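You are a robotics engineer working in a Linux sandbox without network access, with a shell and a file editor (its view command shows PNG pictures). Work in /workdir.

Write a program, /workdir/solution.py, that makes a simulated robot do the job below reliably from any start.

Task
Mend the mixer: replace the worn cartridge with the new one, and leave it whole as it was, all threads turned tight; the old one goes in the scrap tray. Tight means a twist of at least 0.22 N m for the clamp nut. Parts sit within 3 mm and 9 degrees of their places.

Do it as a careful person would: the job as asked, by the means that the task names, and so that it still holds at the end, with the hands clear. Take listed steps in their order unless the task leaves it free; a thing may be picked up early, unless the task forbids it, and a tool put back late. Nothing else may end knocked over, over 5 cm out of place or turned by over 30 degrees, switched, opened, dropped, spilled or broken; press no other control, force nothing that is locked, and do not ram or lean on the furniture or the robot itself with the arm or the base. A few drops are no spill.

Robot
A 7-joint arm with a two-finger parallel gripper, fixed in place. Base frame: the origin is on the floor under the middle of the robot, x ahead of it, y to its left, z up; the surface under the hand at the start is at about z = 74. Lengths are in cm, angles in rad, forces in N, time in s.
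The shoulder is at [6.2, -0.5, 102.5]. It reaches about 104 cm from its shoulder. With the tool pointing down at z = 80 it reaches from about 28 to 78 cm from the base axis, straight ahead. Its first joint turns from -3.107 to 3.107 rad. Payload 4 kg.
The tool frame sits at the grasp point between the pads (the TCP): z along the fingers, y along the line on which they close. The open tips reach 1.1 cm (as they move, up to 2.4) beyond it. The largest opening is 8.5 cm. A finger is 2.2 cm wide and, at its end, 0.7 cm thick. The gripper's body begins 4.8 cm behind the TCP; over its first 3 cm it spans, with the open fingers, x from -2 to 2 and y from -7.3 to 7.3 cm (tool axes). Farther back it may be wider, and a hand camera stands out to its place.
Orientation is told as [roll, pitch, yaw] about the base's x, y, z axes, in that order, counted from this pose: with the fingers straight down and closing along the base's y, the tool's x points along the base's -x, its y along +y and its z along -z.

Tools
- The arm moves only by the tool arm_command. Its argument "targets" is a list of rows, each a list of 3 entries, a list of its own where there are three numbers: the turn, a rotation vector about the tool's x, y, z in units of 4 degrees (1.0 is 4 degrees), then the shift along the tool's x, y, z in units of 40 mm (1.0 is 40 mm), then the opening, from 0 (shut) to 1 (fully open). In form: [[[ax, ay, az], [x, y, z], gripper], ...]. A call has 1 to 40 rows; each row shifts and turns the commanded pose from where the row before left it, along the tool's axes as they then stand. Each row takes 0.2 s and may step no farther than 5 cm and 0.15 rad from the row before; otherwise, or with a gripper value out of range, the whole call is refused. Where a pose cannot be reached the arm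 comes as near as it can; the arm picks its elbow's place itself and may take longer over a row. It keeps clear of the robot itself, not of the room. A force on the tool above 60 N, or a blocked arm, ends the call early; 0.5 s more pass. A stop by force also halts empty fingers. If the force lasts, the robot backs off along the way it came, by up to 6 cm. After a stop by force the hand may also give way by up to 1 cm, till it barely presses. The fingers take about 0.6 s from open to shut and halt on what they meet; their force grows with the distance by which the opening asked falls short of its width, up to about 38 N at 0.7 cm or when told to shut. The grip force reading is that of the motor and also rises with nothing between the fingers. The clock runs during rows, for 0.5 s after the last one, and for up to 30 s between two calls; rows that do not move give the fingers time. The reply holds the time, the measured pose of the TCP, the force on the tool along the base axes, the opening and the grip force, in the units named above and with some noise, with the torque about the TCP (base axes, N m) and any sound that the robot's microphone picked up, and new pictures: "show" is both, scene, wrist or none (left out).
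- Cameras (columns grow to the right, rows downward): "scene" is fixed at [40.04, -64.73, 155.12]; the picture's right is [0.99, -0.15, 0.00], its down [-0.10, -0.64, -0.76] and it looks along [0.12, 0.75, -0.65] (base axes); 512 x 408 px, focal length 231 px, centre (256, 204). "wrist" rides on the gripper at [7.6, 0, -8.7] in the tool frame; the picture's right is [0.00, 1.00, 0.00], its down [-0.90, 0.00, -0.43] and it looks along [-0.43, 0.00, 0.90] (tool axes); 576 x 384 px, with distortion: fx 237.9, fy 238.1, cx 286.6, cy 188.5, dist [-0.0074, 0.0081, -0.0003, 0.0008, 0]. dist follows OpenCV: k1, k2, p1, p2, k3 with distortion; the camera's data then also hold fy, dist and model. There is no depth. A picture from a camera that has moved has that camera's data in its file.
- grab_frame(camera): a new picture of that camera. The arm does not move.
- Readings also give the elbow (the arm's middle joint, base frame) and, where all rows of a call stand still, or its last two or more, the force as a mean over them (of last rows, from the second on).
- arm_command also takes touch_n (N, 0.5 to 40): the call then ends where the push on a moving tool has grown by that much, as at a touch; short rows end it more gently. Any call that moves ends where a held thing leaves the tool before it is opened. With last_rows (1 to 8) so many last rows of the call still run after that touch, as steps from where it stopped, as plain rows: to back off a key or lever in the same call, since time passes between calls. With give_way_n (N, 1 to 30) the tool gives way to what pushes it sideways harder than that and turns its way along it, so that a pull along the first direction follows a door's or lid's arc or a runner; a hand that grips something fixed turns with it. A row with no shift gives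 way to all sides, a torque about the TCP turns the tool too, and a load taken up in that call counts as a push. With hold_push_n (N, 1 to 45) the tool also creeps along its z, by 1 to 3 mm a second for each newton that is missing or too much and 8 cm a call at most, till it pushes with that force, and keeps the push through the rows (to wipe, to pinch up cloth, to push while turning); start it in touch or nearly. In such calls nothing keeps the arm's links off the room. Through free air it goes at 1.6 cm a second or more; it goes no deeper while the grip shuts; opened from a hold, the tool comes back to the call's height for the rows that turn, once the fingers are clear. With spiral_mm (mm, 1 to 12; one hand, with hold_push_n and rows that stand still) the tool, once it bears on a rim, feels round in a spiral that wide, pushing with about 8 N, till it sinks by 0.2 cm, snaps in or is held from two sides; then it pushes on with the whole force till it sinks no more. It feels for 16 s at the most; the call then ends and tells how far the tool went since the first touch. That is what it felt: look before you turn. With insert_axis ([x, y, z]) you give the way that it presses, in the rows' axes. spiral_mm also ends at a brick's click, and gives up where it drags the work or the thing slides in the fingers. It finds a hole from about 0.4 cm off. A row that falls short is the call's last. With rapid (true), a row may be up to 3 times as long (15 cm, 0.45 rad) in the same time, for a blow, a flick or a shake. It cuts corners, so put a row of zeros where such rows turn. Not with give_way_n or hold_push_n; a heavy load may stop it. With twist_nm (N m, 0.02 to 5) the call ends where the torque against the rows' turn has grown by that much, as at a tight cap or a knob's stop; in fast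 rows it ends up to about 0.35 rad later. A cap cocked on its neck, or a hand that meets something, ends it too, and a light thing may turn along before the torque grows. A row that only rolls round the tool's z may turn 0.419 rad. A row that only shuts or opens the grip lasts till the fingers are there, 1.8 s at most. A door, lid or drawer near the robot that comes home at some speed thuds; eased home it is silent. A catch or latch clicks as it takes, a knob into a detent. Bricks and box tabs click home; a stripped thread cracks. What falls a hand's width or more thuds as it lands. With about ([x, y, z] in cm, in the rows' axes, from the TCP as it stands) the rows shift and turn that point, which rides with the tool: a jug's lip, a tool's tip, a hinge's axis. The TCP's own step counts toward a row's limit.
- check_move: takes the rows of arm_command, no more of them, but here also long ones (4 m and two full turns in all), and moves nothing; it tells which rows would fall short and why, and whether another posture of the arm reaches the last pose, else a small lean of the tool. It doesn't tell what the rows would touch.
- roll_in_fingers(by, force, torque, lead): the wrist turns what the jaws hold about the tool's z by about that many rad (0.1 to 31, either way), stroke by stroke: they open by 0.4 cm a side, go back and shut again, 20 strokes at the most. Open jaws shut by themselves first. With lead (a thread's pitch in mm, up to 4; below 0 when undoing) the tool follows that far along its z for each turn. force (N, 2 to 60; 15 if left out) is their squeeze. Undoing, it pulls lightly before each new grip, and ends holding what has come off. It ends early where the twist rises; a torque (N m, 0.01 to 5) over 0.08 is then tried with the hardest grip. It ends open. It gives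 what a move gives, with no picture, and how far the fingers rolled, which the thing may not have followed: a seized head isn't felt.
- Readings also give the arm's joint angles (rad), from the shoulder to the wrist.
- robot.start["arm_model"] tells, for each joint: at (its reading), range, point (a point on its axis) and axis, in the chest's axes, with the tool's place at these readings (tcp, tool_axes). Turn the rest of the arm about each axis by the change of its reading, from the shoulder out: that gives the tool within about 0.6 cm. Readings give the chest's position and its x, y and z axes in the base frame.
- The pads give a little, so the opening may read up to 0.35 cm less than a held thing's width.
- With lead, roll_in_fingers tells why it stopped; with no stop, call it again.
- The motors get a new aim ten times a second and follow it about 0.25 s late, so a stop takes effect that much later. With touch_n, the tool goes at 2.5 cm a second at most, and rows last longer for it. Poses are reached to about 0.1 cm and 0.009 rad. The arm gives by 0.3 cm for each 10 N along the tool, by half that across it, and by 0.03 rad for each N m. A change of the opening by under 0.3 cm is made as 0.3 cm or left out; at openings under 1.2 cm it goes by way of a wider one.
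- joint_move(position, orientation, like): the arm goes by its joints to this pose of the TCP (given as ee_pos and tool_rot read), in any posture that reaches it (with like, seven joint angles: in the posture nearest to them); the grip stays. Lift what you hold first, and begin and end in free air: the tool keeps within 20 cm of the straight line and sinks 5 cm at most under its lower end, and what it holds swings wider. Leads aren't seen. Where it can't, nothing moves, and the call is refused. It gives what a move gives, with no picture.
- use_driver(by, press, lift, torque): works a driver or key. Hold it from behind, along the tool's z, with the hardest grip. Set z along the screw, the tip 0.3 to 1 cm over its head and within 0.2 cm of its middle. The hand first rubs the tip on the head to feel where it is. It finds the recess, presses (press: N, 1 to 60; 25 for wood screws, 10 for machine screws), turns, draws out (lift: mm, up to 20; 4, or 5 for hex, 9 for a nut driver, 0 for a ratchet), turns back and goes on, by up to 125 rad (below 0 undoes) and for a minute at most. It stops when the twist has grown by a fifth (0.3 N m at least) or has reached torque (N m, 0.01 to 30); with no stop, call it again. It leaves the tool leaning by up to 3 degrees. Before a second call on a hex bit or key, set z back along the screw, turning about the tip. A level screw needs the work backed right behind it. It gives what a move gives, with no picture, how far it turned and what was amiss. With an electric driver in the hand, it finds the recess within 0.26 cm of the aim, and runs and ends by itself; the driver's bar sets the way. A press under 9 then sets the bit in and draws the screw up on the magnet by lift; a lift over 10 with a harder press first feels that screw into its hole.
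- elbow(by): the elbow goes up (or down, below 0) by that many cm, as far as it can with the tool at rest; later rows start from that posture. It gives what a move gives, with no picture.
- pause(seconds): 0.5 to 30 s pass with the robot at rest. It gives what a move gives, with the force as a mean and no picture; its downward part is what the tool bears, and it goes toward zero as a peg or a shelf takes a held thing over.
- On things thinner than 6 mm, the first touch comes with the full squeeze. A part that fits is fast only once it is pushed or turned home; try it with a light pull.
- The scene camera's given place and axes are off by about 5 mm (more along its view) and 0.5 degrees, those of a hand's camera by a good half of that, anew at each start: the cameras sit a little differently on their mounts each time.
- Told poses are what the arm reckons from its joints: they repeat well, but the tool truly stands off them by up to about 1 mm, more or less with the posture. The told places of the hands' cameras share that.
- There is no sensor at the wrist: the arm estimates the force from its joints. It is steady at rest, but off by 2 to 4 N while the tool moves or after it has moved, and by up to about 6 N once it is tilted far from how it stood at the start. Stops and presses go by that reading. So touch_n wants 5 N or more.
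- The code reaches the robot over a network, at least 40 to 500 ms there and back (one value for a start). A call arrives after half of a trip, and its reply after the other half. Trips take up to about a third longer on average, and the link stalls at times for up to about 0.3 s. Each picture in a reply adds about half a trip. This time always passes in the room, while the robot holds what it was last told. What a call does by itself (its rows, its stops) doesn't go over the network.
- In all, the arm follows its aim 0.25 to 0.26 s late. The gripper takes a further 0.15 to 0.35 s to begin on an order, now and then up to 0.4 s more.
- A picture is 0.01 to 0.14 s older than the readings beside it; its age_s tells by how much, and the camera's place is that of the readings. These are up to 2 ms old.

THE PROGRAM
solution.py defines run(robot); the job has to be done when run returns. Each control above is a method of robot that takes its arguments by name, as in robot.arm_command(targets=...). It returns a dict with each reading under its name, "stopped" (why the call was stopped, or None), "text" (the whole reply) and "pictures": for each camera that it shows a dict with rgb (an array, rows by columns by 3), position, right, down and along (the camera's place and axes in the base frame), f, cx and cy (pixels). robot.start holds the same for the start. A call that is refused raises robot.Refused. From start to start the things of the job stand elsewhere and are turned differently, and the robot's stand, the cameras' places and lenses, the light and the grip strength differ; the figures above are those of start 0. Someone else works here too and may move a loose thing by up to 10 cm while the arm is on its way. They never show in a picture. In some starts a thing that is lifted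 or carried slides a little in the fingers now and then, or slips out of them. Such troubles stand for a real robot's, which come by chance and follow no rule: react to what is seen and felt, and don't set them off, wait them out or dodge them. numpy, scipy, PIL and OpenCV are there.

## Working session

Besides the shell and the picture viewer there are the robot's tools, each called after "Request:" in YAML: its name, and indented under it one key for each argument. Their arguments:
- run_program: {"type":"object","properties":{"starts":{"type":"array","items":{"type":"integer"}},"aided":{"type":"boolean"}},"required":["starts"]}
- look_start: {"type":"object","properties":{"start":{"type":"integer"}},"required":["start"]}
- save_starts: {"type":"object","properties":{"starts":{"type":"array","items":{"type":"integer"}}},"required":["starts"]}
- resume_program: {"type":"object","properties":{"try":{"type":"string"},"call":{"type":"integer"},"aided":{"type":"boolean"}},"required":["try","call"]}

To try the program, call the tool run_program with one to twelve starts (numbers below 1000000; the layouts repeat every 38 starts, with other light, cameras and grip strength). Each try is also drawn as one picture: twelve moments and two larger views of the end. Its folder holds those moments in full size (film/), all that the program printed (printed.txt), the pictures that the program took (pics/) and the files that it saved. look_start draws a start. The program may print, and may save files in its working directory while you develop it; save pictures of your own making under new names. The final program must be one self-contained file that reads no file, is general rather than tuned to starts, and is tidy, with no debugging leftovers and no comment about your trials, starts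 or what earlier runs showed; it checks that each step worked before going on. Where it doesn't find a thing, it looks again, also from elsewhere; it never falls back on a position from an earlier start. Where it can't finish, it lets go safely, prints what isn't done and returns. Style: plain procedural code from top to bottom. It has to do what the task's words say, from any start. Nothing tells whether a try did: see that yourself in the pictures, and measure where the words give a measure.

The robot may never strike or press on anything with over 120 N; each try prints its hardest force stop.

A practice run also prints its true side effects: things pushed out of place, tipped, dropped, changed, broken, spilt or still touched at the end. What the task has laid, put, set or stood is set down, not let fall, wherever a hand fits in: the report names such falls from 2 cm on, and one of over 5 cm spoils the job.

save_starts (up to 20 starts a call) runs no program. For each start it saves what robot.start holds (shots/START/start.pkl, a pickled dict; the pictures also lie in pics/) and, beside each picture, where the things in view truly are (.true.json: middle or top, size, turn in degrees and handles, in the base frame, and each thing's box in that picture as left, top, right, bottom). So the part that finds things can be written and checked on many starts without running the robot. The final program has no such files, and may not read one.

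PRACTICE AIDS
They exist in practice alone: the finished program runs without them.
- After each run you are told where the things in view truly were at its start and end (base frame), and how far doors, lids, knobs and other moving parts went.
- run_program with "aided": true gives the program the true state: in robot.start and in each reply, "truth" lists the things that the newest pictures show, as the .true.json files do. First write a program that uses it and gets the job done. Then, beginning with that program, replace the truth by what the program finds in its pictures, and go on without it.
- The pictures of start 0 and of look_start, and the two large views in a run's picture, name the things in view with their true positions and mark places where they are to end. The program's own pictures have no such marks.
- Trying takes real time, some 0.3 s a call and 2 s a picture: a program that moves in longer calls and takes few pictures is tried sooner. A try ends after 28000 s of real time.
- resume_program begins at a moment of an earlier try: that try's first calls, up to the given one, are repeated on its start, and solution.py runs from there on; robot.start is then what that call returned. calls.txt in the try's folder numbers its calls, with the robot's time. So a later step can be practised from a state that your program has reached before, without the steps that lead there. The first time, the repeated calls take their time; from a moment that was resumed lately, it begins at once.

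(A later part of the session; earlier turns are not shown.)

```bash
cd /workdir && for s in 1 2 3 4; do echo "=== $s"; grep -v "^      \.\|   way\|^LOAD\|^plate\|^mixer\|hover" runs/018_start$s/log.txt | cut -c1-170 | tail -n +4 | uniq; done
```

```text
=== 1
DROPPED lever
SIGHT lever merit 0.73 up [0. 0. 1.] [61.54 25.99] err [-0.03  0.08 -0.1 ] yaw err -0.2 true tilt 0
STATE lever [0. 0. 1.] 0
DROPPED trim dome
SIGHT trim dome merit 0.05 up [0. 0. 1.] [76.15 26.56] err [-6.15 40.36 -0.06] yaw err 65.0 true tilt 180
SIGHT trim dome merit 0.73 up [-0. -0. -1.] [ 82.32 -13.77] err [ 0.02  0.03 -0.06] yaw err -115.1 true tilt 180
STATE trim dome [-0. -0. -1.] 180
PLAN trim dome [ 81.94 -13.1   76.56   2.09   0.79   0.  ] -> [45.82 18.08 77.52  3.14 -0.79  0.  ]
   put down trim dome -0.03
SIGHT trim dome merit 0.34 up [1. 0. 0.] [46.76 19.68] err [0.12 0.4  0.04] yaw err -178.8 true tilt 90
STATE trim dome [1. 0. 0.] 90
PLAN trim dome [45.26 19.7  77.84  3.13  0.    0.  ] -> [69.04 -5.93 77.84  3.14 -0.   -0.  ]
SETBACK the trim dome has slipped
SIGHT trim dome merit 0.12 up [1. 0. 0.] [ 62.66 -11.36] err [22.66 -6.71  1.04] yaw err 59.1 true tilt 0
SIGHT trim dome merit 0.06 up [0. 0. 1.] [76.21 26.41] err [34.81 30.21 -0.06] yaw err 173.9 true tilt 0
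SIGHT trim dome merit 0.11 up [1. 0. 0.] [ 65.1  -10.06] err [22.15 -6.78  1.04] yaw err 22.0 true tilt 0
SIGHT trim dome merit 0.05 up [1. 0. 0.] [ 61.61 -23.56] err [ 19.65 -21.3    1.44] yaw err 86.4 true tilt 0
SIGHT trim dome merit 0.03 up [1. 0. 0.] [24.14 61.35] err [-18.9   65.16   1.04] yaw err -5.5 true tilt 0
SIGHT trim dome merit 0.09 up [1. 0. 0.] [75.11 28.79] err [34.97 33.64  1.04] yaw err 28.0 true tilt 0
SIGHT trim dome merit 0.05 up [-0. -0. -1.] [76.56 25.55] err [35.16 29.35 -0.06] yaw err -6.2 true tilt 0
SIGHT trim dome merit 0.11 up [0. 0. 1.] [ 63.04 -12.63] err [21.64 -8.83 -0.06] yaw err 174.0 true tilt 0
SIGHT trim dome merit 0.12 up [1. 0. 0.] [65.47 -9.37] err [22.8  -6.61  1.04] yaw err -146.5 true tilt 0
SIGHT trim dome merit 0.07 up [1. 0. 0.] [ 62.27 -24.24] err [ 19.23 -20.44   1.44] yaw err -6.1 true tilt 0
SIGHT trim dome merit 0.01 up [1. 0. 0.] [19.02 62.94] err [-24.02  66.75   1.04] yaw err -4.9 true tilt 0
SIGHT trim dome merit 0.03 up [0. 0. 1.] [26.02 57.44] err [-15.38  61.24  -0.06] yaw err 174.0 true tilt 0
SETBACK the trim dome is not in sight
MIXER share 0.80 [67.55  9.07] err (array([0.1 , 0.07]), np.float64(-0.1)) mount [-0.05  0.    0.25] [-0.01  0.02  0.12]
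DROPPED limit ring
SIGHT limit ring merit 0.90 up [0. 0. 1.] [73.88 -6.96] err [ 0.08  0.04 -0.02] yaw err 1.1 true tilt 0
STATE limit ring [0. 0. 1.] 0
DROPPED clamp nut
SIGHT clamp nut merit 0.79 up [0. 0. 1.] [62.81  2.5 ] err [ 0.11  0.   -0.67] yaw err 4.8 true tilt 165
STATE clamp nut [0. 0. 1.] 165
DROPPED worn cartridge
SIGHT worn cartridge merit 0.09 up [0. 0. 1.] [76.93 26.47] err [25.46 26.65 -0.02] yaw err 31.9 true tilt 0
SIGHT worn cartridge merit 0.86 up [0. 0. 1.] [51.56 -0.14] err [ 0.11 -0.04 -0.02] yaw err 0.7 true tilt 0
STATE worn cartridge [0. 0. 1.] 0
=== 2
DROPPED lever
SIGHT lever merit 0.06 up [0.13 0.99 0.  ] [76.02 21.24] err [ 3.79 19.47  0.01] yaw err -27.4 true tilt 90
SIGHT lever merit 0.45 up [ 0.13 -0.99  0.  ] [69.64  0.43] err [-0.17  0.13  0.01] yaw err 89.9 true tilt 90
STATE lever [ 0.13 -0.99  0.  ] 90
PLAN lever [73.8  -2.37 76.72  3.    0.    0.  ] -> [67.75 25.62 78.44  3.69  0.3   1.11]
   put down lever -0.07
SIGHT lever merit 0.75 up [0. 0. 1.] [64.05 23.95] err [ 0.05 -0.1  -0.1 ] yaw err -0.8 true tilt 0
STATE lever [0. 0. 1.] 0
DROPPED trim dome
SIGHT trim dome merit 0.06 up [1. 0. 0.] [74.61 20.96] err [ 5.54 20.16 -0.06] yaw err -148.8 true tilt 90
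SIGHT trim dome merit 0.67 up [1. 0. 0.] [69.52  1.29] err [-0.02 -0.05 -0.06] yaw err 3.8 true tilt 90
STATE trim dome [1. 0. 0.] 90
PLAN trim dome [70.4   0.07 77.84  2.19  0.    0.  ] -> [57.   -3.01 77.84  3.14 -0.    0.  ]
   put down trim dome 0.01
SIGHT trim dome merit 0.53 up [1. 0. 0.] [58.57 -1.67] err [-0.17 -0.07  0.04] yaw err 3.1 true tilt 90
STATE trim dome [1. 0. 0.] 90
PLAN trim dome [57.07 -1.67 77.84  3.14  0.    0.  ] -> [54.   -3.01 77.84  3.14 -0.    0.  ]
   put down trim dome 0.02
SIGHT trim dome merit 0.41 up [1. 0. 0.] [55.5  -2.83] err [-0.24 -0.03 -0.06] yaw err 6.8 true tilt 90
STATE trim dome [1. 0. 0.] 90
PLAN trim dome [54.   -2.83 77.84  3.14  0.    0.  ] -> [54.   -3.01 77.84  3.14 -0.    0.  ]
   put down trim dome 0.04
SIGHT trim dome merit 0.41 up [1. 0. 0.] [55.43 -3.7 ] err [-0.21 -0.09 -0.06] yaw err -0.0 true tilt 90
STATE trim dome [1. 0. 0.] 90
PLAN trim dome [53.93 -3.69 77.84  3.14  0.    0.  ] -> [54.   -3.01 77.84  3.14 -0.    0.  ]
   put down trim dome 0.06
SIGHT trim dome merit 0.38 up [1. 0. 0.] [55.56 -2.37] err [-0.18 -0.07 -0.06] yaw err 173.8 true tilt 90
STATE trim dome [1. 0. 0.] 90
PLAN trim dome [54.06 -2.37 77.84  3.15  0.    0.  ] -> [54.   -3.01 77.84  3.14  0.    0.  ]
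   put down trim dome 0.01
SIGHT trim dome merit 0.48 up [1. 0. 0.] [55.52 -4.36] err [-0.22 -0.06 -0.06] yaw err 17.0 true tilt 90
STATE trim dome [1. 0. 0.] 90
PLAN trim dome [54.02 -4.36 77.84  3.14  0.    0.  ] -> [54.   -3.01 77.84  3.14 -0.    0.  ]
   put down trim dome 0.08
MIXER share 0.87 [67.5  9. ] err (array([ 0.05, -0.  ]), np.float64(-0.0)) mount [0.17 0.02 0.26] [ 0.11  0.48 -0.2 ]
DROPPED limit ring
SIGHT limit ring merit 0.91 up [0. 0. 1.] [55.77 20.99] err [ 0.07 -0.01 -0.02] yaw err -0.3 true tilt 0
STATE limit ring [0. 0. 1.] 0
DROPPED clamp nut
SIGHT clamp nut merit 0.78 up [-0. -0. -1.] [80.61 -2.24] err [ 0.11  0.06 -0.07] yaw err -36.0 true tilt 180
STATE clamp nut [-0. -0. -1.] 180
PLAN clamp nut [79.6  -2.82 76.52  3.67  0.79  0.  ] -> [47.36 27.   77.52  3.14 -0.79  0.  ]
   put down clamp nut -0.05
SETBACK the arm does not get to its aim
SIGHT clamp nut merit 0.84 up [1. 0. 0.] [46.45 26.45] err [ 0.02 -0.06 -0.05] yaw err 179.3 true tilt 90
STATE clamp nut [1. 0. 0.] 90
PLAN clamp nut [45.6  26.44 78.    3.15  0.    0.  ] -> [69.65 -6.   78.    3.14  0.    0.  ]
   put down clamp nut -0.05
SIGHT clamp nut merit 0.85 up [1. 0. 0.] [70.46 -6.56] err [ 0.03 -0.16 -0.05] yaw err -178.0 true tilt 90
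STATE clamp nut [1. 0. 0.] 90
PLAN clamp nut [69.61 -6.56 78.    3.14  0.    0.  ] -> [69.65 -6.   78.    3.14  0.   -0.  ]
   put down clamp nut -0.02
SIGHT clamp nut merit 0.91 up [1. 0. 0.] [70.56 -6.92] err [ 0.03 -0.12 -0.05] yaw err 179.1 true tilt 90
STATE clamp nut [1. 0. 0.] 90
PLAN clamp nut [69.71 -6.92 78.    3.14  0.    0.  ] -> [69.65 -6.   78.    3.14  0.    0.  ]
   put down clamp nut 0.04
DROPPED worn cartridge
SIGHT worn cartridge merit 0.10 up [1. 0. 0.] [77.8  17.78] err [24.83 18.53  0.2 ] yaw err 96.5 true tilt 90
SIGHT worn cartridge merit 0.77 up [1. 0. 0.] [48.69  3.91] err [0.01 0.13 0.2 ] yaw err 6.4 true tilt 90
STATE worn cartridge [1. 0. 0.] 90
PLAN worn cartridge [50.56  3.58 77.15  2.96  0.    0.  ] -> [48.4  14.99 77.15  3.14  0.   -0.  ]
   put down worn cartridge 0.03
SIGHT worn cartridge merit 0.81 up [1. 0. 0.] [46.51 15.09] err [-0.02  0.14  0.2 ] yaw err 12.9 true tilt 90
STATE worn cartridge [1. 0. 0.] 90
PLAN worn cartridge [48.41 15.11 77.15  3.15  0.    0.  ] -> [48.4  14.99 77.15  3.14  0.   -0.  ]
   put down worn cartridge 0.02
SIGHT worn cartridge merit 0.78 up [1. 0. 0.] [46.42 14.88] err [-0.    0.07  0.2 ] yaw err -14.9 true tilt 90
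STATE worn cartridge [1. 0. 0.] 90
PLAN worn cartridge [48.32 14.88 77.15  3.14  0.    0.  ] -> [48.4  14.99 77.15  3.14  0.    0.  ]
   put down worn cartridge -0.0
SIGHT worn cartridge merit 0.78 up [1. 0. 0.] [46.5  14.95] err [-0.03  0.05  0.2 ] yaw err -16.3 true tilt 90
STATE worn cartridge [1. 0. 0.] 90
PLAN worn cartridge [48.4  14.95 77.15  3.14  0.    0.  ] -> [48.4  14.99 77.15  3.14  0.    0.  ]
   put down worn cartridge 0.02
SIGHT worn cartridge merit 0.79 up [1. 0. 0.] [46.53 14.93] err [0.01 0.13 0.2 ] yaw err -14.0 true tilt 90
STATE worn cartridge [1. 0. 0.] 90
PLAN worn cartridge [48.43 14.93 77.15  3.14  0.    0.  ] -> [48.4  14.99 77.15  3.14  0.    0.  ]
   put down worn cartridge 0.04
SIGHT worn cartridge merit 0.80 up [1. 0. 0.] [46.52 14.92] err [-0.01  0.06  0.2 ] yaw err -8.2 true tilt 90
STATE worn cartridge [1. 0. 0.] 90
PLAN worn cartridge [48.42 14.94 77.15  3.15  0.    0.  ] -> [48.4  14.99 77.15  3.14  0.    0.  ]
   put down worn cartridge 0.0
=== 3
DROPPED lever
SIGHT lever merit 0.77 up [-0.08  0.   -1.  ] [67.78  0.73] err [0.02 0.03 0.1 ] yaw err -179.7 true tilt 175
STATE lever [-0.08  0.   -1.  ] 175
PLAN lever [68.04 -0.55 77.39  4.96  0.79  0.  ] -> [50.38 21.56 77.26  4.79 -0.79  0.  ]
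SETBACK the lever has slipped
SIGHT lever merit 0.79 up [-0.08  0.   -1.  ] [67.36  0.52] err [0.01 0.02 0.1 ] yaw err -179.7 true tilt 175
STATE lever [-0.08  0.   -1.  ] 175
PLAN lever [67.68 -0.97 77.14  4.96  0.96  0.  ] -> [56.4  24.32 77.47  4.79 -0.61  0.  ]
   put down lever 0.06
SIGHT lever merit 0.56 up [0.13 0.99 0.  ] [56.14 24.02] err [-0.03  0.09  0.01] yaw err -90.3 true tilt 90
STATE lever [0.13 0.99 0.  ] 90
PLAN lever [51.75 21.13 76.76  3.29  0.21 -0.  ] -> [52.6  23.89 78.55  3.31 -0.2   1.06]
SETBACK the lever has slipped
SIGHT lever merit 0.28 up [0.13 0.99 0.  ] [84.48 -7.13] err [ 31.   -23.52   0.01] yaw err -149.8 true tilt 90
SIGHT lever merit 0.51 up [0.13 0.99 0.  ] [54.33 19.47] err [-0.07  0.06  0.01] yaw err -90.3 true tilt 90
STATE lever [0.13 0.99 0.  ] 90
PLAN lever [49.21 18.26 76.76  2.94  0.21  0.  ] -> [52.6  23.89 78.55  3.31 -0.2   1.06]
   put down lever 0.2
SIGHT lever merit 0.78 up [0. 0. 1.] [56.91 24.05] err [ 0.    0.01 -0.1 ] yaw err 0.6 true tilt 0
STATE lever [0. 0. 1.] 0
DROPPED trim dome
SIGHT trim dome merit 0.59 up [-0. -0. -1.] [76.91 -0.97] err [ 0.01  0.03 -0.06] yaw err 112.3 true tilt 180
STATE trim dome [-0. -0. -1.] 180
PLAN trim dome [76.13 -0.98 76.56  0.   -0.79  0.  ] -> [68.48 -5.22 77.52  4.71  0.79 -0.  ]
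   put down trim dome -0.06
SIGHT trim dome merit 0.59 up [1. 0. 0.] [67.59 -2.98] err [-0.   -0.22 -0.06] yaw err -174.2 true tilt 90
STATE trim dome [1. 0. 0.] 90
PLAN trim dome [67.6  -5.39 77.37  4.72  0.96  0.  ] -> [57.12 -5.94 76.4   3.14 -0.61 -0.  ]
   put down trim dome 0.21
SETBACK the arm does not get to its aim
SIGHT trim dome merit 0.69 up [-0. -0. -1.] [56.44 -5.94] err [ 0.04  0.06 -0.06] yaw err -90.1 true tilt 180
STATE trim dome [-0. -0. -1.] 180
PLAN trim dome [55.77 -6.33 76.56  0.52 -0.79 -0.  ] -> [68.48 -5.22 77.52  4.71  0.79 -0.  ]
   put down trim dome -0.21
SIGHT trim dome merit 0.62 up [1. 0. 0.] [67.84 -2.88] err [-0.05 -0.22 -0.06] yaw err 175.3 true tilt 90
STATE trim dome [1. 0. 0.] 90
PLAN trim dome [67.85 -5.28 77.37  4.72  0.96  0.  ] -> [57.12 -5.94 76.4   3.14 -0.61  0.  ]
   put down trim dome 0.18
=== 4
DROPPED lever
SIGHT lever merit 0.24 up [ 0.13 -0.99  0.  ] [ 82.01 -25.55] err [ 32.51 -44.67   0.01] yaw err -12.3 true tilt 90
SIGHT lever merit 0.51 up [ 0.13 -0.99  0.  ] [53.56 21.98] err [ 0.08 -0.09  0.01] yaw err 89.8 true tilt 90
STATE lever [ 0.13 -0.99  0.  ] 90
PLAN lever [48.55 22.34 76.72  3.52  0.    0.  ] -> [46.86 -7.82 78.44  3.17 -0.3  -1.11]
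   put down lever 0.02
SIGHT lever merit 0.72 up [0. 0. 1.] [49.58 -7.48] err [-0.04 -0.03 -0.1 ] yaw err 0.1 true tilt 0
STATE lever [0. 0. 1.] 0
DROPPED trim dome
SIGHT trim dome merit 0.13 up [-0. -0. -1.] [ 82.16 -24.69] err [ 19.66 -45.79  -0.06] yaw err 180.0 true tilt 0
SIGHT trim dome merit 0.87 up [0. 0. 1.] [62.42 21.06] err [-0.08 -0.04 -0.06] yaw err -0.2 true tilt 0
STATE trim dome [0. 0. 1.] 0
MIXER share 0.89 [62.49  3.98] err (array([ 0.04, -0.02]), np.float64(0.2)) mount [ 0.05  0.18 -0.06] [ 0.38 -0.29 -0.26]
DROPPED limit ring
SIGHT limit ring merit 0.90 up [0. 0. 1.] [52.85 15.98] err [-0.05 -0.02 -0.02] yaw err 0.3 true tilt 0
STATE limit ring [0. 0. 1.] 0
DROPPED clamp nut
SIGHT clamp nut merit 0.94 up [0. 0. 1.] [56.85 29.53] err [-0.05 -0.07 -0.07] yaw err -169.8 true tilt 0
STATE clamp nut [0. 0. 1.] 0
DROPPED worn cartridge
SIGHT worn cartridge merit 0.21 up [1. 0. 0.] [ 83.42 -27.28] 
SIGHT worn cartridge merit 0.85 up [0. 0. 1.] [47.76 21.95] err [ 0.01 -0.05 -0.03] yaw err 0.1 true tilt 0
STATE worn cartridge [0. 0. 1.] 0
```

```bash
cd /workdir && for s in 5 6 7 9; do echo "=== $s"; grep -v "^      \.\|   way\|^LOAD\|^plate\|^mixer\|hover" runs/018_start$s/log.txt | cut -c1-170 | tail -n +4 | uniq; done
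```

```text
=== 5
DROPPED lever
SIGHT lever merit 0.85 up [-0.08  0.   -1.  ] [66.31 32.23] err [-0.08 -0.14  0.1 ] yaw err 179.2 true tilt 175
STATE lever [-0.08  0.   -1.  ] 175
PLAN lever [66.37 32.19 77.93  4.09  0.    0.  ] -> [56.48 33.95 77.93  4.71 -0.   -0.  ]
   put down lever 0.03
SIGHT lever merit 0.82 up [-0.08  0.   -1.  ] [56.53 33.94] err [-0.03 -0.09  0.1 ] yaw err 178.4 true tilt 175
STATE lever [-0.08  0.   -1.  ] 175
PLAN lever [56.6  34.69 77.77  4.7  -0.42  0.  ] -> [58.86 34.65 76.7   2.17  1.15  0.  ]
   put down lever 0.05
SIGHT lever merit 0.48 up [0.13 0.99 0.  ] [58.63 33.75] err [-0.37  0.    0.01] yaw err -87.4 true tilt 90
STATE lever [0.13 0.99 0.  ] 90
PLAN lever [56.55 29.19 76.72  3.83  0.    0.  ] -> [53.37 31.96 78.44  3.63 -0.3   1.11]
   put down lever -0.05
SIGHT lever merit 0.75 up [0. 0. 1.] [56.78 34.77] err [-0.04 -0.13 -0.1 ] yaw err -0.4 true tilt 0
STATE lever [0. 0. 1.] 0
DROPPED trim dome
SIGHT trim dome merit 0.85 up [-0. -0. -1.] [48.7  28.16] err [-0.1  -0.14 -0.06] yaw err -116.2 true tilt 180
STATE trim dome [-0. -0. -1.] 180
PLAN trim dome [48.7  28.94 76.56  4.71 -0.79  0.  ] -> [68.42 -8.78 77.52  1.57  0.79  0.  ]
   put down trim dome -0.0
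SIGHT trim dome merit 0.55 up [1. 0. 0.] [ 69.81 -10.94] err [-0.14  0.1  -0.06] yaw err 177.5 true tilt 90
STATE trim dome [1. 0. 0.] 90
PLAN trim dome [69.73 -8.54 77.37  1.6   0.96  0.  ] -> [42.05 27.94 76.4   3.14 -0.61  0.  ]
   put down trim dome 0.42
SIGHT trim dome merit 0.82 up [-0. -0. -1.] [41.29 27.89] err [-0.11 -0.11 -0.06] yaw err -56.5 true tilt 180
STATE trim dome [-0. -0. -1.] 180
PLAN trim dome [40.51 27.9  76.56  6.28 -0.79  0.  ] -> [68.42 -8.78 77.52  1.57  0.79 -0.  ]
   put down trim dome 0.07
SIGHT trim dome merit 0.61 up [1. 0. 0.] [68.46 -7.94] err [-0.05 -0.08  0.04] yaw err 179.8 true tilt 90
STATE trim dome [1. 0. 0.] 90
PLAN trim dome [ 68.45 -10.34  77.37   4.71   0.96   0.  ] -> [42.05 27.94 76.4   3.14 -0.61  0.  ]
   put down trim dome 0.15
SIGHT trim dome merit 0.80 up [0. 0. 1.] [41.52 27.92] err [-0.08 -0.08 -0.06] yaw err -123.2 true tilt 0
STATE trim dome [0. 0. 1.] 0
MIXER share 0.87 [62.43 18.94] err (array([-0.02, -0.06]), np.float64(-0.1)) mount [-0.13 -0.04  0.07] [-0.14  0.03 -0.43]
DROPPED limit ring
SIGHT limit ring merit 0.95 up [0. 0. 1.] [71.68 -6.92] err [-0.12 -0.02 -0.02] yaw err -16.0 true tilt 180
STATE limit ring [0. 0. 1.] 180
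DROPPED clamp nut
SIGHT clamp nut merit 0.89 up [1. 0. 0.] [49.85 43.44] err [-0.03 -0.15 -0.05] yaw err 179.2 true tilt 90
STATE clamp nut [1. 0. 0.] 90
PLAN clamp nut [50.69 43.56 78.    3.28  0.    0.  ] -> [47.86 43.67 78.    4.19  0.    0.  ]
   put down clamp nut 0.01
SIGHT clamp nut merit 0.80 up [1. 0. 0.] [47.42 42.87] err [ 0.04 -0.11 -0.05] yaw err 1.1 true tilt 90
STATE clamp nut [1. 0. 0.] 90
PLAN clamp nut [47.85 43.61 78.    4.18  0.    0.  ] -> [47.86 43.67 78.    4.19 -0.    0.  ]
   put down clamp nut 0.04
SIGHT clamp nut merit 0.86 up [1. 0. 0.] [47.81 42.8 ] err [ 0.02 -0.08 -0.05] yaw err 69.0 true tilt 90
STATE clamp nut [1. 0. 0.] 90
PLAN clamp nut [48.23 43.54 78.    4.19  0.    0.  ] -> [47.86 43.67 78.    4.19 -0.    0.  ]
   put down clamp nut -0.01
SIGHT clamp nut merit 0.82 up [1. 0. 0.] [46.38 43.59] err [-0.11 -0.09 -0.05] yaw err -170.4 true tilt 90
STATE clamp nut [1. 0. 0.] 90
PLAN clamp nut [46.8  44.33 78.    4.2   0.    0.  ] -> [47.86 43.67 78.    4.19  0.   -0.  ]
   put down clamp nut 0.08
SIGHT clamp nut merit 0.84 up [1. 0. 0.] [47.39 42.99] err [-0.1   0.01 -0.05] yaw err -175.5 true tilt 90
STATE clamp nut [1. 0. 0.] 90
PLAN clamp nut [47.81 43.73 78.    4.19  0.    0.  ] -> [47.86 43.67 78.    4.19  0.   -0.  ]
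   put down clamp nut 0.01
SIGHT clamp nut merit 0.83 up [1. 0. 0.] [47.28 43.05] err [-0.1  -0.03 -0.05] yaw err -176.3 true tilt 90
STATE clamp nut [1. 0. 0.] 90
PLAN clamp nut [47.71 43.79 78.    4.19  0.    0.  ] -> [47.86 43.67 78.    4.19  0.   -0.  ]
   put down clamp nut 0.08
DROPPED worn cartridge
SIGHT worn cartridge merit 0.84 up [0. 0. 1.] [ 64.1  -14.92] err [-0.15 -0.03 -0.02] yaw err 4.9 true tilt 0
STATE worn cartridge [0. 0. 1.] 0
=== 6
DROPPED lever
SIGHT lever merit 0.45 up [0.13 0.99 0.  ] [70.49 30.02] err [-0.06  0.1   0.01] yaw err -88.6 true tilt 90
STATE lever [0.13 0.99 0.  ] 90
PLAN lever [74.58 28.5  76.79  5.4  -0.61 -0.  ] -> [52.76 16.85 76.79  3.15 -0.61  0.  ]
SETBACK the arm does not get to its aim
DROPPED trim dome
SIGHT trim dome merit 0.73 up [-0. -0. -1.] [72.47 16.46] err [-0.03  0.06 -0.06] yaw err -166.9 true tilt 180
STATE trim dome [-0. -0. -1.] 180
PLAN trim dome [72.47 15.68 76.56  4.71  0.79  0.  ] -> [49.78 16.09 77.52  3.14 -0.79 -0.  ]
SETBACK the fingers meet something on the way down to the trim dome
SIGHT trim dome merit 0.73 up [-0. -0. -1.] [72.49 16.47] err [-0.01  0.07 -0.06] yaw err -166.7 true tilt 180
STATE trim dome [-0. -0. -1.] 180
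PLAN trim dome [72.49 15.69 76.56  4.72  0.79  0.  ] -> [49.78 16.09 77.52  3.14 -0.79 -0.  ]
SETBACK the fingers meet something on the way down to the trim dome
SIGHT trim dome merit 0.69 up [-0. -0. -1.] [72.49 16.48] err [-0.01  0.08 -0.06] yaw err -166.9 true tilt 180
STATE trim dome [-0. -0. -1.] 180
PLAN trim dome [72.49 15.7  76.56  4.71  0.79  0.  ] -> [49.78 16.09 77.52  3.14 -0.79 -0.  ]
SETBACK the fingers meet something on the way down to the trim dome
SIGHT trim dome merit 0.71 up [-0. -0. -1.] [72.5  16.47] err [-0.    0.07 -0.06] yaw err -166.7 true tilt 180
STATE trim dome [-0. -0. -1.] 180
PLAN trim dome [72.5  15.7  76.56  4.72  0.79  0.  ] -> [49.78 16.09 77.52  3.14 -0.79 -0.  ]
SETBACK the fingers meet something on the way down to the trim dome
SIGHT trim dome merit 0.70 up [-0. -0. -1.] [72.5  16.48] err [ 0.    0.08 -0.06] yaw err -166.9 true tilt 180
STATE trim dome [-0. -0. -1.] 180
PLAN trim dome [72.5  15.7  76.56  4.71  0.79  0.  ] -> [49.78 16.09 77.52  3.14 -0.79 -0.  ]
SETBACK the fingers meet something on the way down to the trim dome
SIGHT trim dome merit 0.71 up [-0. -0. -1.] [72.49 16.47] err [-0.01  0.07 -0.06] yaw err -166.8 true tilt 180
STATE trim dome [-0. -0. -1.] 180
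PLAN trim dome [72.49 15.7  76.56  4.72  0.79 -0.  ] -> [49.78 16.09 77.52  3.14 -0.79 -0.  ]
SETBACK the fingers meet something on the way down to the trim dome
MIXER share 0.77 [62.51  4.09] err (array([0.06, 0.09]), np.float64(-0.1)) mount [-0.31 -0.03  0.07] [ 0.23  0.26 -0.17]
DROPPED limit ring
SIGHT limit ring merit 0.90 up [0. 0. 1.] [60.05 18.14] err [ 0.05  0.04 -0.02] yaw err 3.9 true tilt 0
STATE limit ring [0. 0. 1.] 0
DROPPED clamp nut
SIGHT clamp nut merit 0.92 up [0. 0. 1.] [54.41 -7.22] err [ 0.01  0.08 -0.07] yaw err 179.8 true tilt 0
STATE clamp nut [0. 0. 1.] 0
DROPPED worn cartridge
SIGHT worn cartridge merit 0.20 up [0. 0. 1.] [77.9 13.4] err [29.1  -4.25 -0.03] yaw err -94.5 true tilt 0
SIGHT worn cartridge merit 0.82 up [0. 0. 1.] [48.65 17.49] err [-0.    0.01 -0.03] yaw err 3.1 true tilt 0
STATE worn cartridge [0. 0. 1.] 0
=== 7
DROPPED lever
SIGHT lever merit 0.16 up [ 0.13 -0.99  0.  ] [ 61.5  -29.19] err [-19.55 -42.41   0.01] yaw err -14.9 true tilt 90
SIGHT lever merit 0.47 up [0.13 0.99 0.  ] [80.61 13.56] err [ 0.15 -0.02  0.01] yaw err -91.7 true tilt 90
STATE lever [0.13 0.99 0.  ] 90
PLAN lever [83.08 17.38 76.83  3.63  0.42  0.  ] -> [68.86 22.99 76.83  3.67  0.42 -0.  ]
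   put down lever 0.0
SIGHT lever merit 0.41 up [0.13 0.99 0.  ] [66.18 18.98] err [-0.21 -0.18  0.01] yaw err -92.1 true tilt 90
STATE lever [0.13 0.99 0.  ] 90
PLAN lever [69.07 23.08 76.72  3.64  0.    0.  ] -> [ 58.17 -13.71  78.44   3.11   0.3   -1.11]
   put down lever -0.18
SIGHT lever merit 0.70 up [0. 0. 1.] [ 54.81 -14.65] err [ 0.12 -0.01 -0.1 ] yaw err -0.2 true tilt 0
STATE lever [0. 0. 1.] 0
DROPPED trim dome
SIGHT trim dome merit 0.70 up [-0. -0. -1.] [77.33 17.96] 
STATE trim dome [-0. -0. -1.] None
PLAN trim dome [76.94 18.64 76.56  2.1   0.79  0.  ] -> [50.82 10.08 77.52  3.14 -0.79 -0.  ]
   put down trim dome -0.13
SETBACK the arm does not get to its aim
SIGHT trim dome merit 0.53 up [1. 0. 0.] [46.48 10.41] err [ 0.22  0.12 -0.06] yaw err 179.2 true tilt 90
STATE trim dome [1. 0. 0.] 90
PLAN trim dome [48.42 10.42 77.74  3.15 -0.42  0.  ] -> [66.04 19.95 75.95  2.09  1.15 -0.  ]
   put down trim dome 0.25
SIGHT trim dome merit 0.60 up [-0. -0. -1.] [66.69 18.98] err [ 0.09  0.08 -0.06] yaw err -168.0 true tilt 180
STATE trim dome [-0. -0. -1.] 180
PLAN trim dome [66.3  19.66 76.56  2.09  0.79  0.  ] -> [50.82 10.08 77.52  3.14 -0.79  0.  ]
   put down trim dome -0.05
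=== 9
DROPPED lever
SIGHT lever merit 0.45 up [0.13 0.99 0.  ] [ 69.17 -13.89] err [-0.45  0.13  0.01] yaw err -90.5 true tilt 90
STATE lever [0.13 0.99 0.  ] 90
PLAN lever [ 74.19 -13.86  76.72   2.7    0.     0.  ] -> [68.5  21.03 78.44  3.64  0.3  -1.11]
   put down lever -0.21
SETBACK the arm does not get to its aim
SIGHT lever merit 0.72 up [0. 0. 1.] [64.92 18.94] err [ 0.08  0.   -0.1 ] yaw err -0.6 true tilt 0
STATE lever [0. 0. 1.] 0
DROPPED trim dome
SIGHT trim dome merit 0.06 up [1. 0. 0.] [ 65.37 -15.01] 
SIGHT trim dome merit 0.59 up [-0. -0. -1.] [ 67.31 -12.19] 
STATE trim dome [-0. -0. -1.] None
SETBACK the hand cannot get at the trim dome
SIGHT trim dome merit 0.65 up [-0. -0. -1.] [ 67.33 -12.21] 
STATE trim dome [-0. -0. -1.] None
SETBACK the hand cannot get at the trim dome
SIGHT trim dome merit 0.62 up [-0. -0. -1.] [ 67.3  -12.21] 
STATE trim dome [-0. -0. -1.] None
SETBACK the hand cannot get at the trim dome
SIGHT trim dome merit 0.65 up [-0. -0. -1.] [ 67.31 -12.19] 
STATE trim dome [-0. -0. -1.] None
SETBACK the hand cannot get at the trim dome
SIGHT trim dome merit 0.62 up [-0. -0. -1.] [ 67.3  -12.21] 
STATE trim dome [-0. -0. -1.] None
SETBACK the hand cannot get at the trim dome
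SIGHT trim dome merit 0.64 up [-0. -0. -1.] [ 67.32 -12.21] 
STATE trim dome [-0. -0. -1.] None
SETBACK the hand cannot get at the trim dome
MIXER share 0.87 [62.47  4.01] err (array([0.02, 0.01]), np.float64(-0.0)) mount [-0.17  0.04  0.02] [ 0.03  0.19 -0.52]
DROPPED limit ring
SIGHT limit ring merit 0.92 up [0. 0. 1.] [51.87 -8.87] 
STATE limit ring [0. 0. 1.] None
DROPPED clamp nut
SIGHT clamp nut merit 0.93 up [0. 0. 1.] [58.71 17.94] 
STATE clamp nut [0. 0. 1.] None
DROPPED worn cartridge
SIGHT worn cartridge merit 0.84 up [0. 0. 1.] [50.41 16.87] 
STATE worn cartridge [0. 0. 1.] None
```

```bash
cd /workdir && for s in 2 3 6 9; do echo "== $s"; grep -m1 -B9 "SETBACK the arm does not" runs/018_start$s/log.txt | cut -c1-330 | awk 'NR<=4||NR>=9'; done; echo; grep -m1 -B6 "SETBACK the fingers meet" runs/018_start6/log.txt | cut -c1-300; grep -B5 "SETBACK the lever has slipped" runs/018_start3/log.txt | cut -c1-300;  grep -B5 "SETBACK the trim dome has slipped" runs/018_start1/log.txt | cut -c1-300
```

```text
== 2
   put down clamp nut -0.05
      . let_go<put_down t 642.3 p [47.23, 27.18, 77.47] [-0.009, -0.788, -3.137] F [-1.2, -1.9, -1.0] w 7.15 j [ 0.3  1.3 -0.4  0.7 -0.   1.8 -0.5]  
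      . put_down<shift_part t 644.7 p [50.02, 27.18, 80.2] [-0.009, -0.788, -3.137] F [-0.7, -1.4, -2.1] w 7.15 j [ 0.3  1.4 -0.4  0.5 -0.   2.  -0.5]  
      . travel<look_from t 646.1 p [49.92, 27.13, 86.72] [-0.012, -0.771, 3.14] F [-0.4, 0.5, -2.1] w 7.15 j [ 0.3  1.3 -0.4  0.5 -0.   2.  -0.6]  ['out of reach, approached as far as the arm can: row 4 (row 4: joint 6 at its end (1 is at the shoulder); short']
      . travel<look_from t 650.0 p [49.89, 27.01, 89.29] [-0.029, -0.754, -3.14] F [-0.1, -1.5, -0.8] w 7.15 j [ 0.3  1.2 -0.4  0.5 -0.   2.  -0.6]  ['out of reach, approached as far as the arm can: row 1 (row 1: joint 6 at its end (1 is at the shoulder); short']
SETBACK the arm does not get to its aim
== 3
   put down trim dome 0.21
      . let_go<put_down t 372.9 p [57.12, -5.98, 76.56] [0.005, -0.616, 3.141] F [3.4, 1.7, 2.3] w 7.89 j [-0.1  1.3 -0.1  0.7  0.2  1.8  0. ]  
      . put_down<shift_part t 375.3 p [59.36, -6.03, 79.79] [0.005, -0.616, 3.141] F [2.2, 0.6, -0.4] w 7.89 j [-0.1  1.3 -0.1  0.5  0.2  2.   0.1]  
      . travel<look_from t 376.7 p [59.38, -6.06, 86.49] [0.0, -0.604, -3.138] F [2.2, 0.9, -0.2] w 7.89 j [-0.1  1.3 -0.   0.4  0.1  2.1  0.1]  ['out of reach, approached as far as the arm can: row 4 (row 4: joint 6 at its end (1 is at the shoulder); short']
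      . travel<look_from t 380.8 p [59.26, -6.1, 89.71] [0.009, -0.569, 3.14] F [1.6, 1.8, -0.5] w 7.89 j [-0.1  1.2  0.1  0.5  0.   2.   0.1]  ['out of reach, approached as far as the arm can: row 1 (row 1: joint 6 at its end (1 is at the shoulder); short']
SETBACK the arm does not get to its aim
== 6
      . picture 21 load_picked
LOAD picked lever err [-0.1  -0.11 -0.08] yaw err -99.5 true tilt 91
      . travel<put_down t 103.7 p [74.67, 28.31, 93.61] [-0.002, -0.607, -0.881] F [-1.0, -0.3, -1.1] w 0.69 j [ 0.8  1.4  2.   0.2 -1.3  1.7  1.9]  
      . travel<put_down t 104.9 p [73.23, 27.53, 93.49] [0.007, -0.609, -1.017] F [-0.5, -1.0, -0.6] w 0.69 j [ 0.7  1.3  2.   0.  -1.4  1.8  1.6]  ['out of reach, approached as far as the arm can: row 2 (row 2: joint 4 at its end (1 is at the shoulder); short']
      . travel<put_down t 109.3 p [69.11, 25.25, 93.26] [0.04, -0.607, -1.351] F [0.3, -0.3, 0.8] w 0.69 j [ 0.7  1.3  2.   0.  -1.4  2.   1.4]  ['out of reach, approached as far as the arm can: row 1 (row 1: joint 4 at its end (1 is at the shoulder); short']
SETBACK the arm does not get to its aim
== 9
      . lower<put_down t 111.6 p [68.44, 21.11, 78.18] [-1.112, 0.3, -2.642] F [0.5, -1.0, 2.8] w 0.67 j [-0.1  1.7 -0.6  0.2 -0.5  1.8  0.7] stopped in row 20: the force on the tool changed by as much as was ask 
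   put down lever -0.21
      . let_go<put_down t 113.0 p [68.43, 21.11, 78.16] [-1.108, 0.309, -2.641] F [1.4, -1.3, 2.6] w 2.88 j [-0.1  1.7 -0.6  0.2 -0.5  1.8  0.7]  
      . put_down<shift_part t 114.9 p [69.04, 19.05, 79.26] [-1.105, 0.31, -2.646] F [0.7, -0.6, 1.8] w 2.88 j [-0.1  1.7 -0.6  0.  -0.5  1.9  0.7]  ['out of reach, approached as far as the arm can: row 6 (row 6: joint 4 at its end (1 is at the shoulder); short']
      . put_down<shift_part t 120.0 p [69.1, 17.95, 79.85] [-1.105, 0.31, -2.653] F [0.2, -1.3, 1.3] w 2.88 j [-0.1  1.7 -0.6  0.1 -0.5  1.9  0.7]  
SETBACK the arm does not get to its aim

      . travel<pick_up t 181.0 p [72.4, 15.69, 93.51] [0.0, 0.789, -1.571] F [-0.9, -0.1, -1.3] w 7.92 j [-0.2  1.1 -0.4  0.8 -0.5  1.4  1.7]  
      . pick_up<shift_part t 185.6 p [72.49, 15.64, 83.62] [-0.002, 0.787, -1.571] F [-1.6, 2.1, -1.1] w 7.92 j [-0.2  1.2 -0.4  0.9 -0.5  1.2  1.8]  
      . picture 26 pick_up-shift_part
   hover share 0.87
      . lower<grasp t 188.0 p [72.4, 15.7, 80.56] [-0.002, 0.787, -1.571] F [-2.2, -0.5, -1.4] w 7.92 j [-0.2  1.2 -0.4  0.9 -0.4  1.2  1.9]  
      . lower<grasp t 191.0 p [72.49, 15.79, 78.55] [0.01, 0.79, -1.56] F [-1.4, 0.1, -1.4] w 7.92 j [-0.2  1.3 -0.4  0.9 -0.4  1.2  1.9] stopped in row 12: the force on the tool changed by as much as was ask 
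SETBACK the fingers meet something on the way down to the trim dome
      . grasp<pick_up t 98.2 p [67.94, -0.5, 77.41] [-0.004, 0.782, -1.34] F [1.1, 1.1, 0.2] w 4.08 j [-0.5  1.5 -0.8  0.6  0.1  1.6  2. ]  
      . picture 22 load_picked
LOAD picked lever err [-0.05  0.05  0.07] yaw err 179.4 true tilt 175
      . travel<put_down t 99.8 p [67.97, -0.57, 84.54] [0.0, 0.778, -1.33] F [3.4, 2.1, -2.2] w 0.24 j [-0.5  1.4 -0.8  0.5  0.1  1.7  1.9] stopped in row 5: the held thing left the tool; the commanded pose is  
      . travel<put_down t 103.4 p [67.98, -0.56, 84.52] [0.0, 0.78, -1.33] F [3.4, 2.3, -2.0] w 0.0 j [-0.5  1.4 -0.8  0.5  0.1  1.7  1.9]  
SETBACK the lever has slipped
--
      . picture 33 load_picked
LOAD picked lever err [ 0.05  0.15 -0.08] yaw err -94.7 true tilt 91
      . travel<put_down t 182.8 p [51.83, 21.15, 93.53] [0.002, 0.211, -2.999] F [0.1, -0.8, -2.0] w 0.68 j [ 0.1  0.5 -0.5  1.7  0.4  0.9 -0.7]  
      . travel<put_down t 185.2 p [52.7, 23.91, 93.59] [1.052, -0.199, -2.973] F [1.4, 0.7, 2.8] w 0.0 j [ 0.8  1.2 -0.1  0.8  0.8  2.  -0.6] stopped in row 9: the held thing left the tool; the commanded pose is  ['heard: thud']
      . travel<put_down t 188.8 p [52.7, 23.9, 93.58] [1.054, -0.199, -2.972] F [1.1, 0.8, 2.7] w 0.0 j [ 0.8  1.2 -0.1  0.8  0.8  2.  -0.6]  
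SETBACK the lever has slipped
      . picture 33 load_picked
LOAD picked trim dome err [ 0.12 -0.01  0.04] yaw err -90.9 true tilt 90
      . travel<put_down t 200.1 p [45.28, 19.64, 93.53] [-0.004, 0.0, 3.128] F [1.8, 0.9, -1.6] w 5.43 j [ 0.3  0.4 -0.2  1.7  0.1  1.  -0.6]  
      . travel<put_down t 202.7 p [60.07, 3.65, 93.53] [-0.002, 0.002, 3.136] F [0.8, 3.7, 0.3] w 0.0 j [-0.   0.6 -0.2  1.3  0.1  1.2 -0.2] stopped in row 8: the held thing left the tool; the commanded pose is  
      . travel<put_down t 206.4 p [60.06, 3.66, 93.53] [-0.002, 0.002, 3.136] F [0.6, 3.5, 0.7] w 0.0 j [-0.   0.6 -0.2  1.3  0.1  1.2 -0.2]  
SETBACK the trim dome has slipped
```

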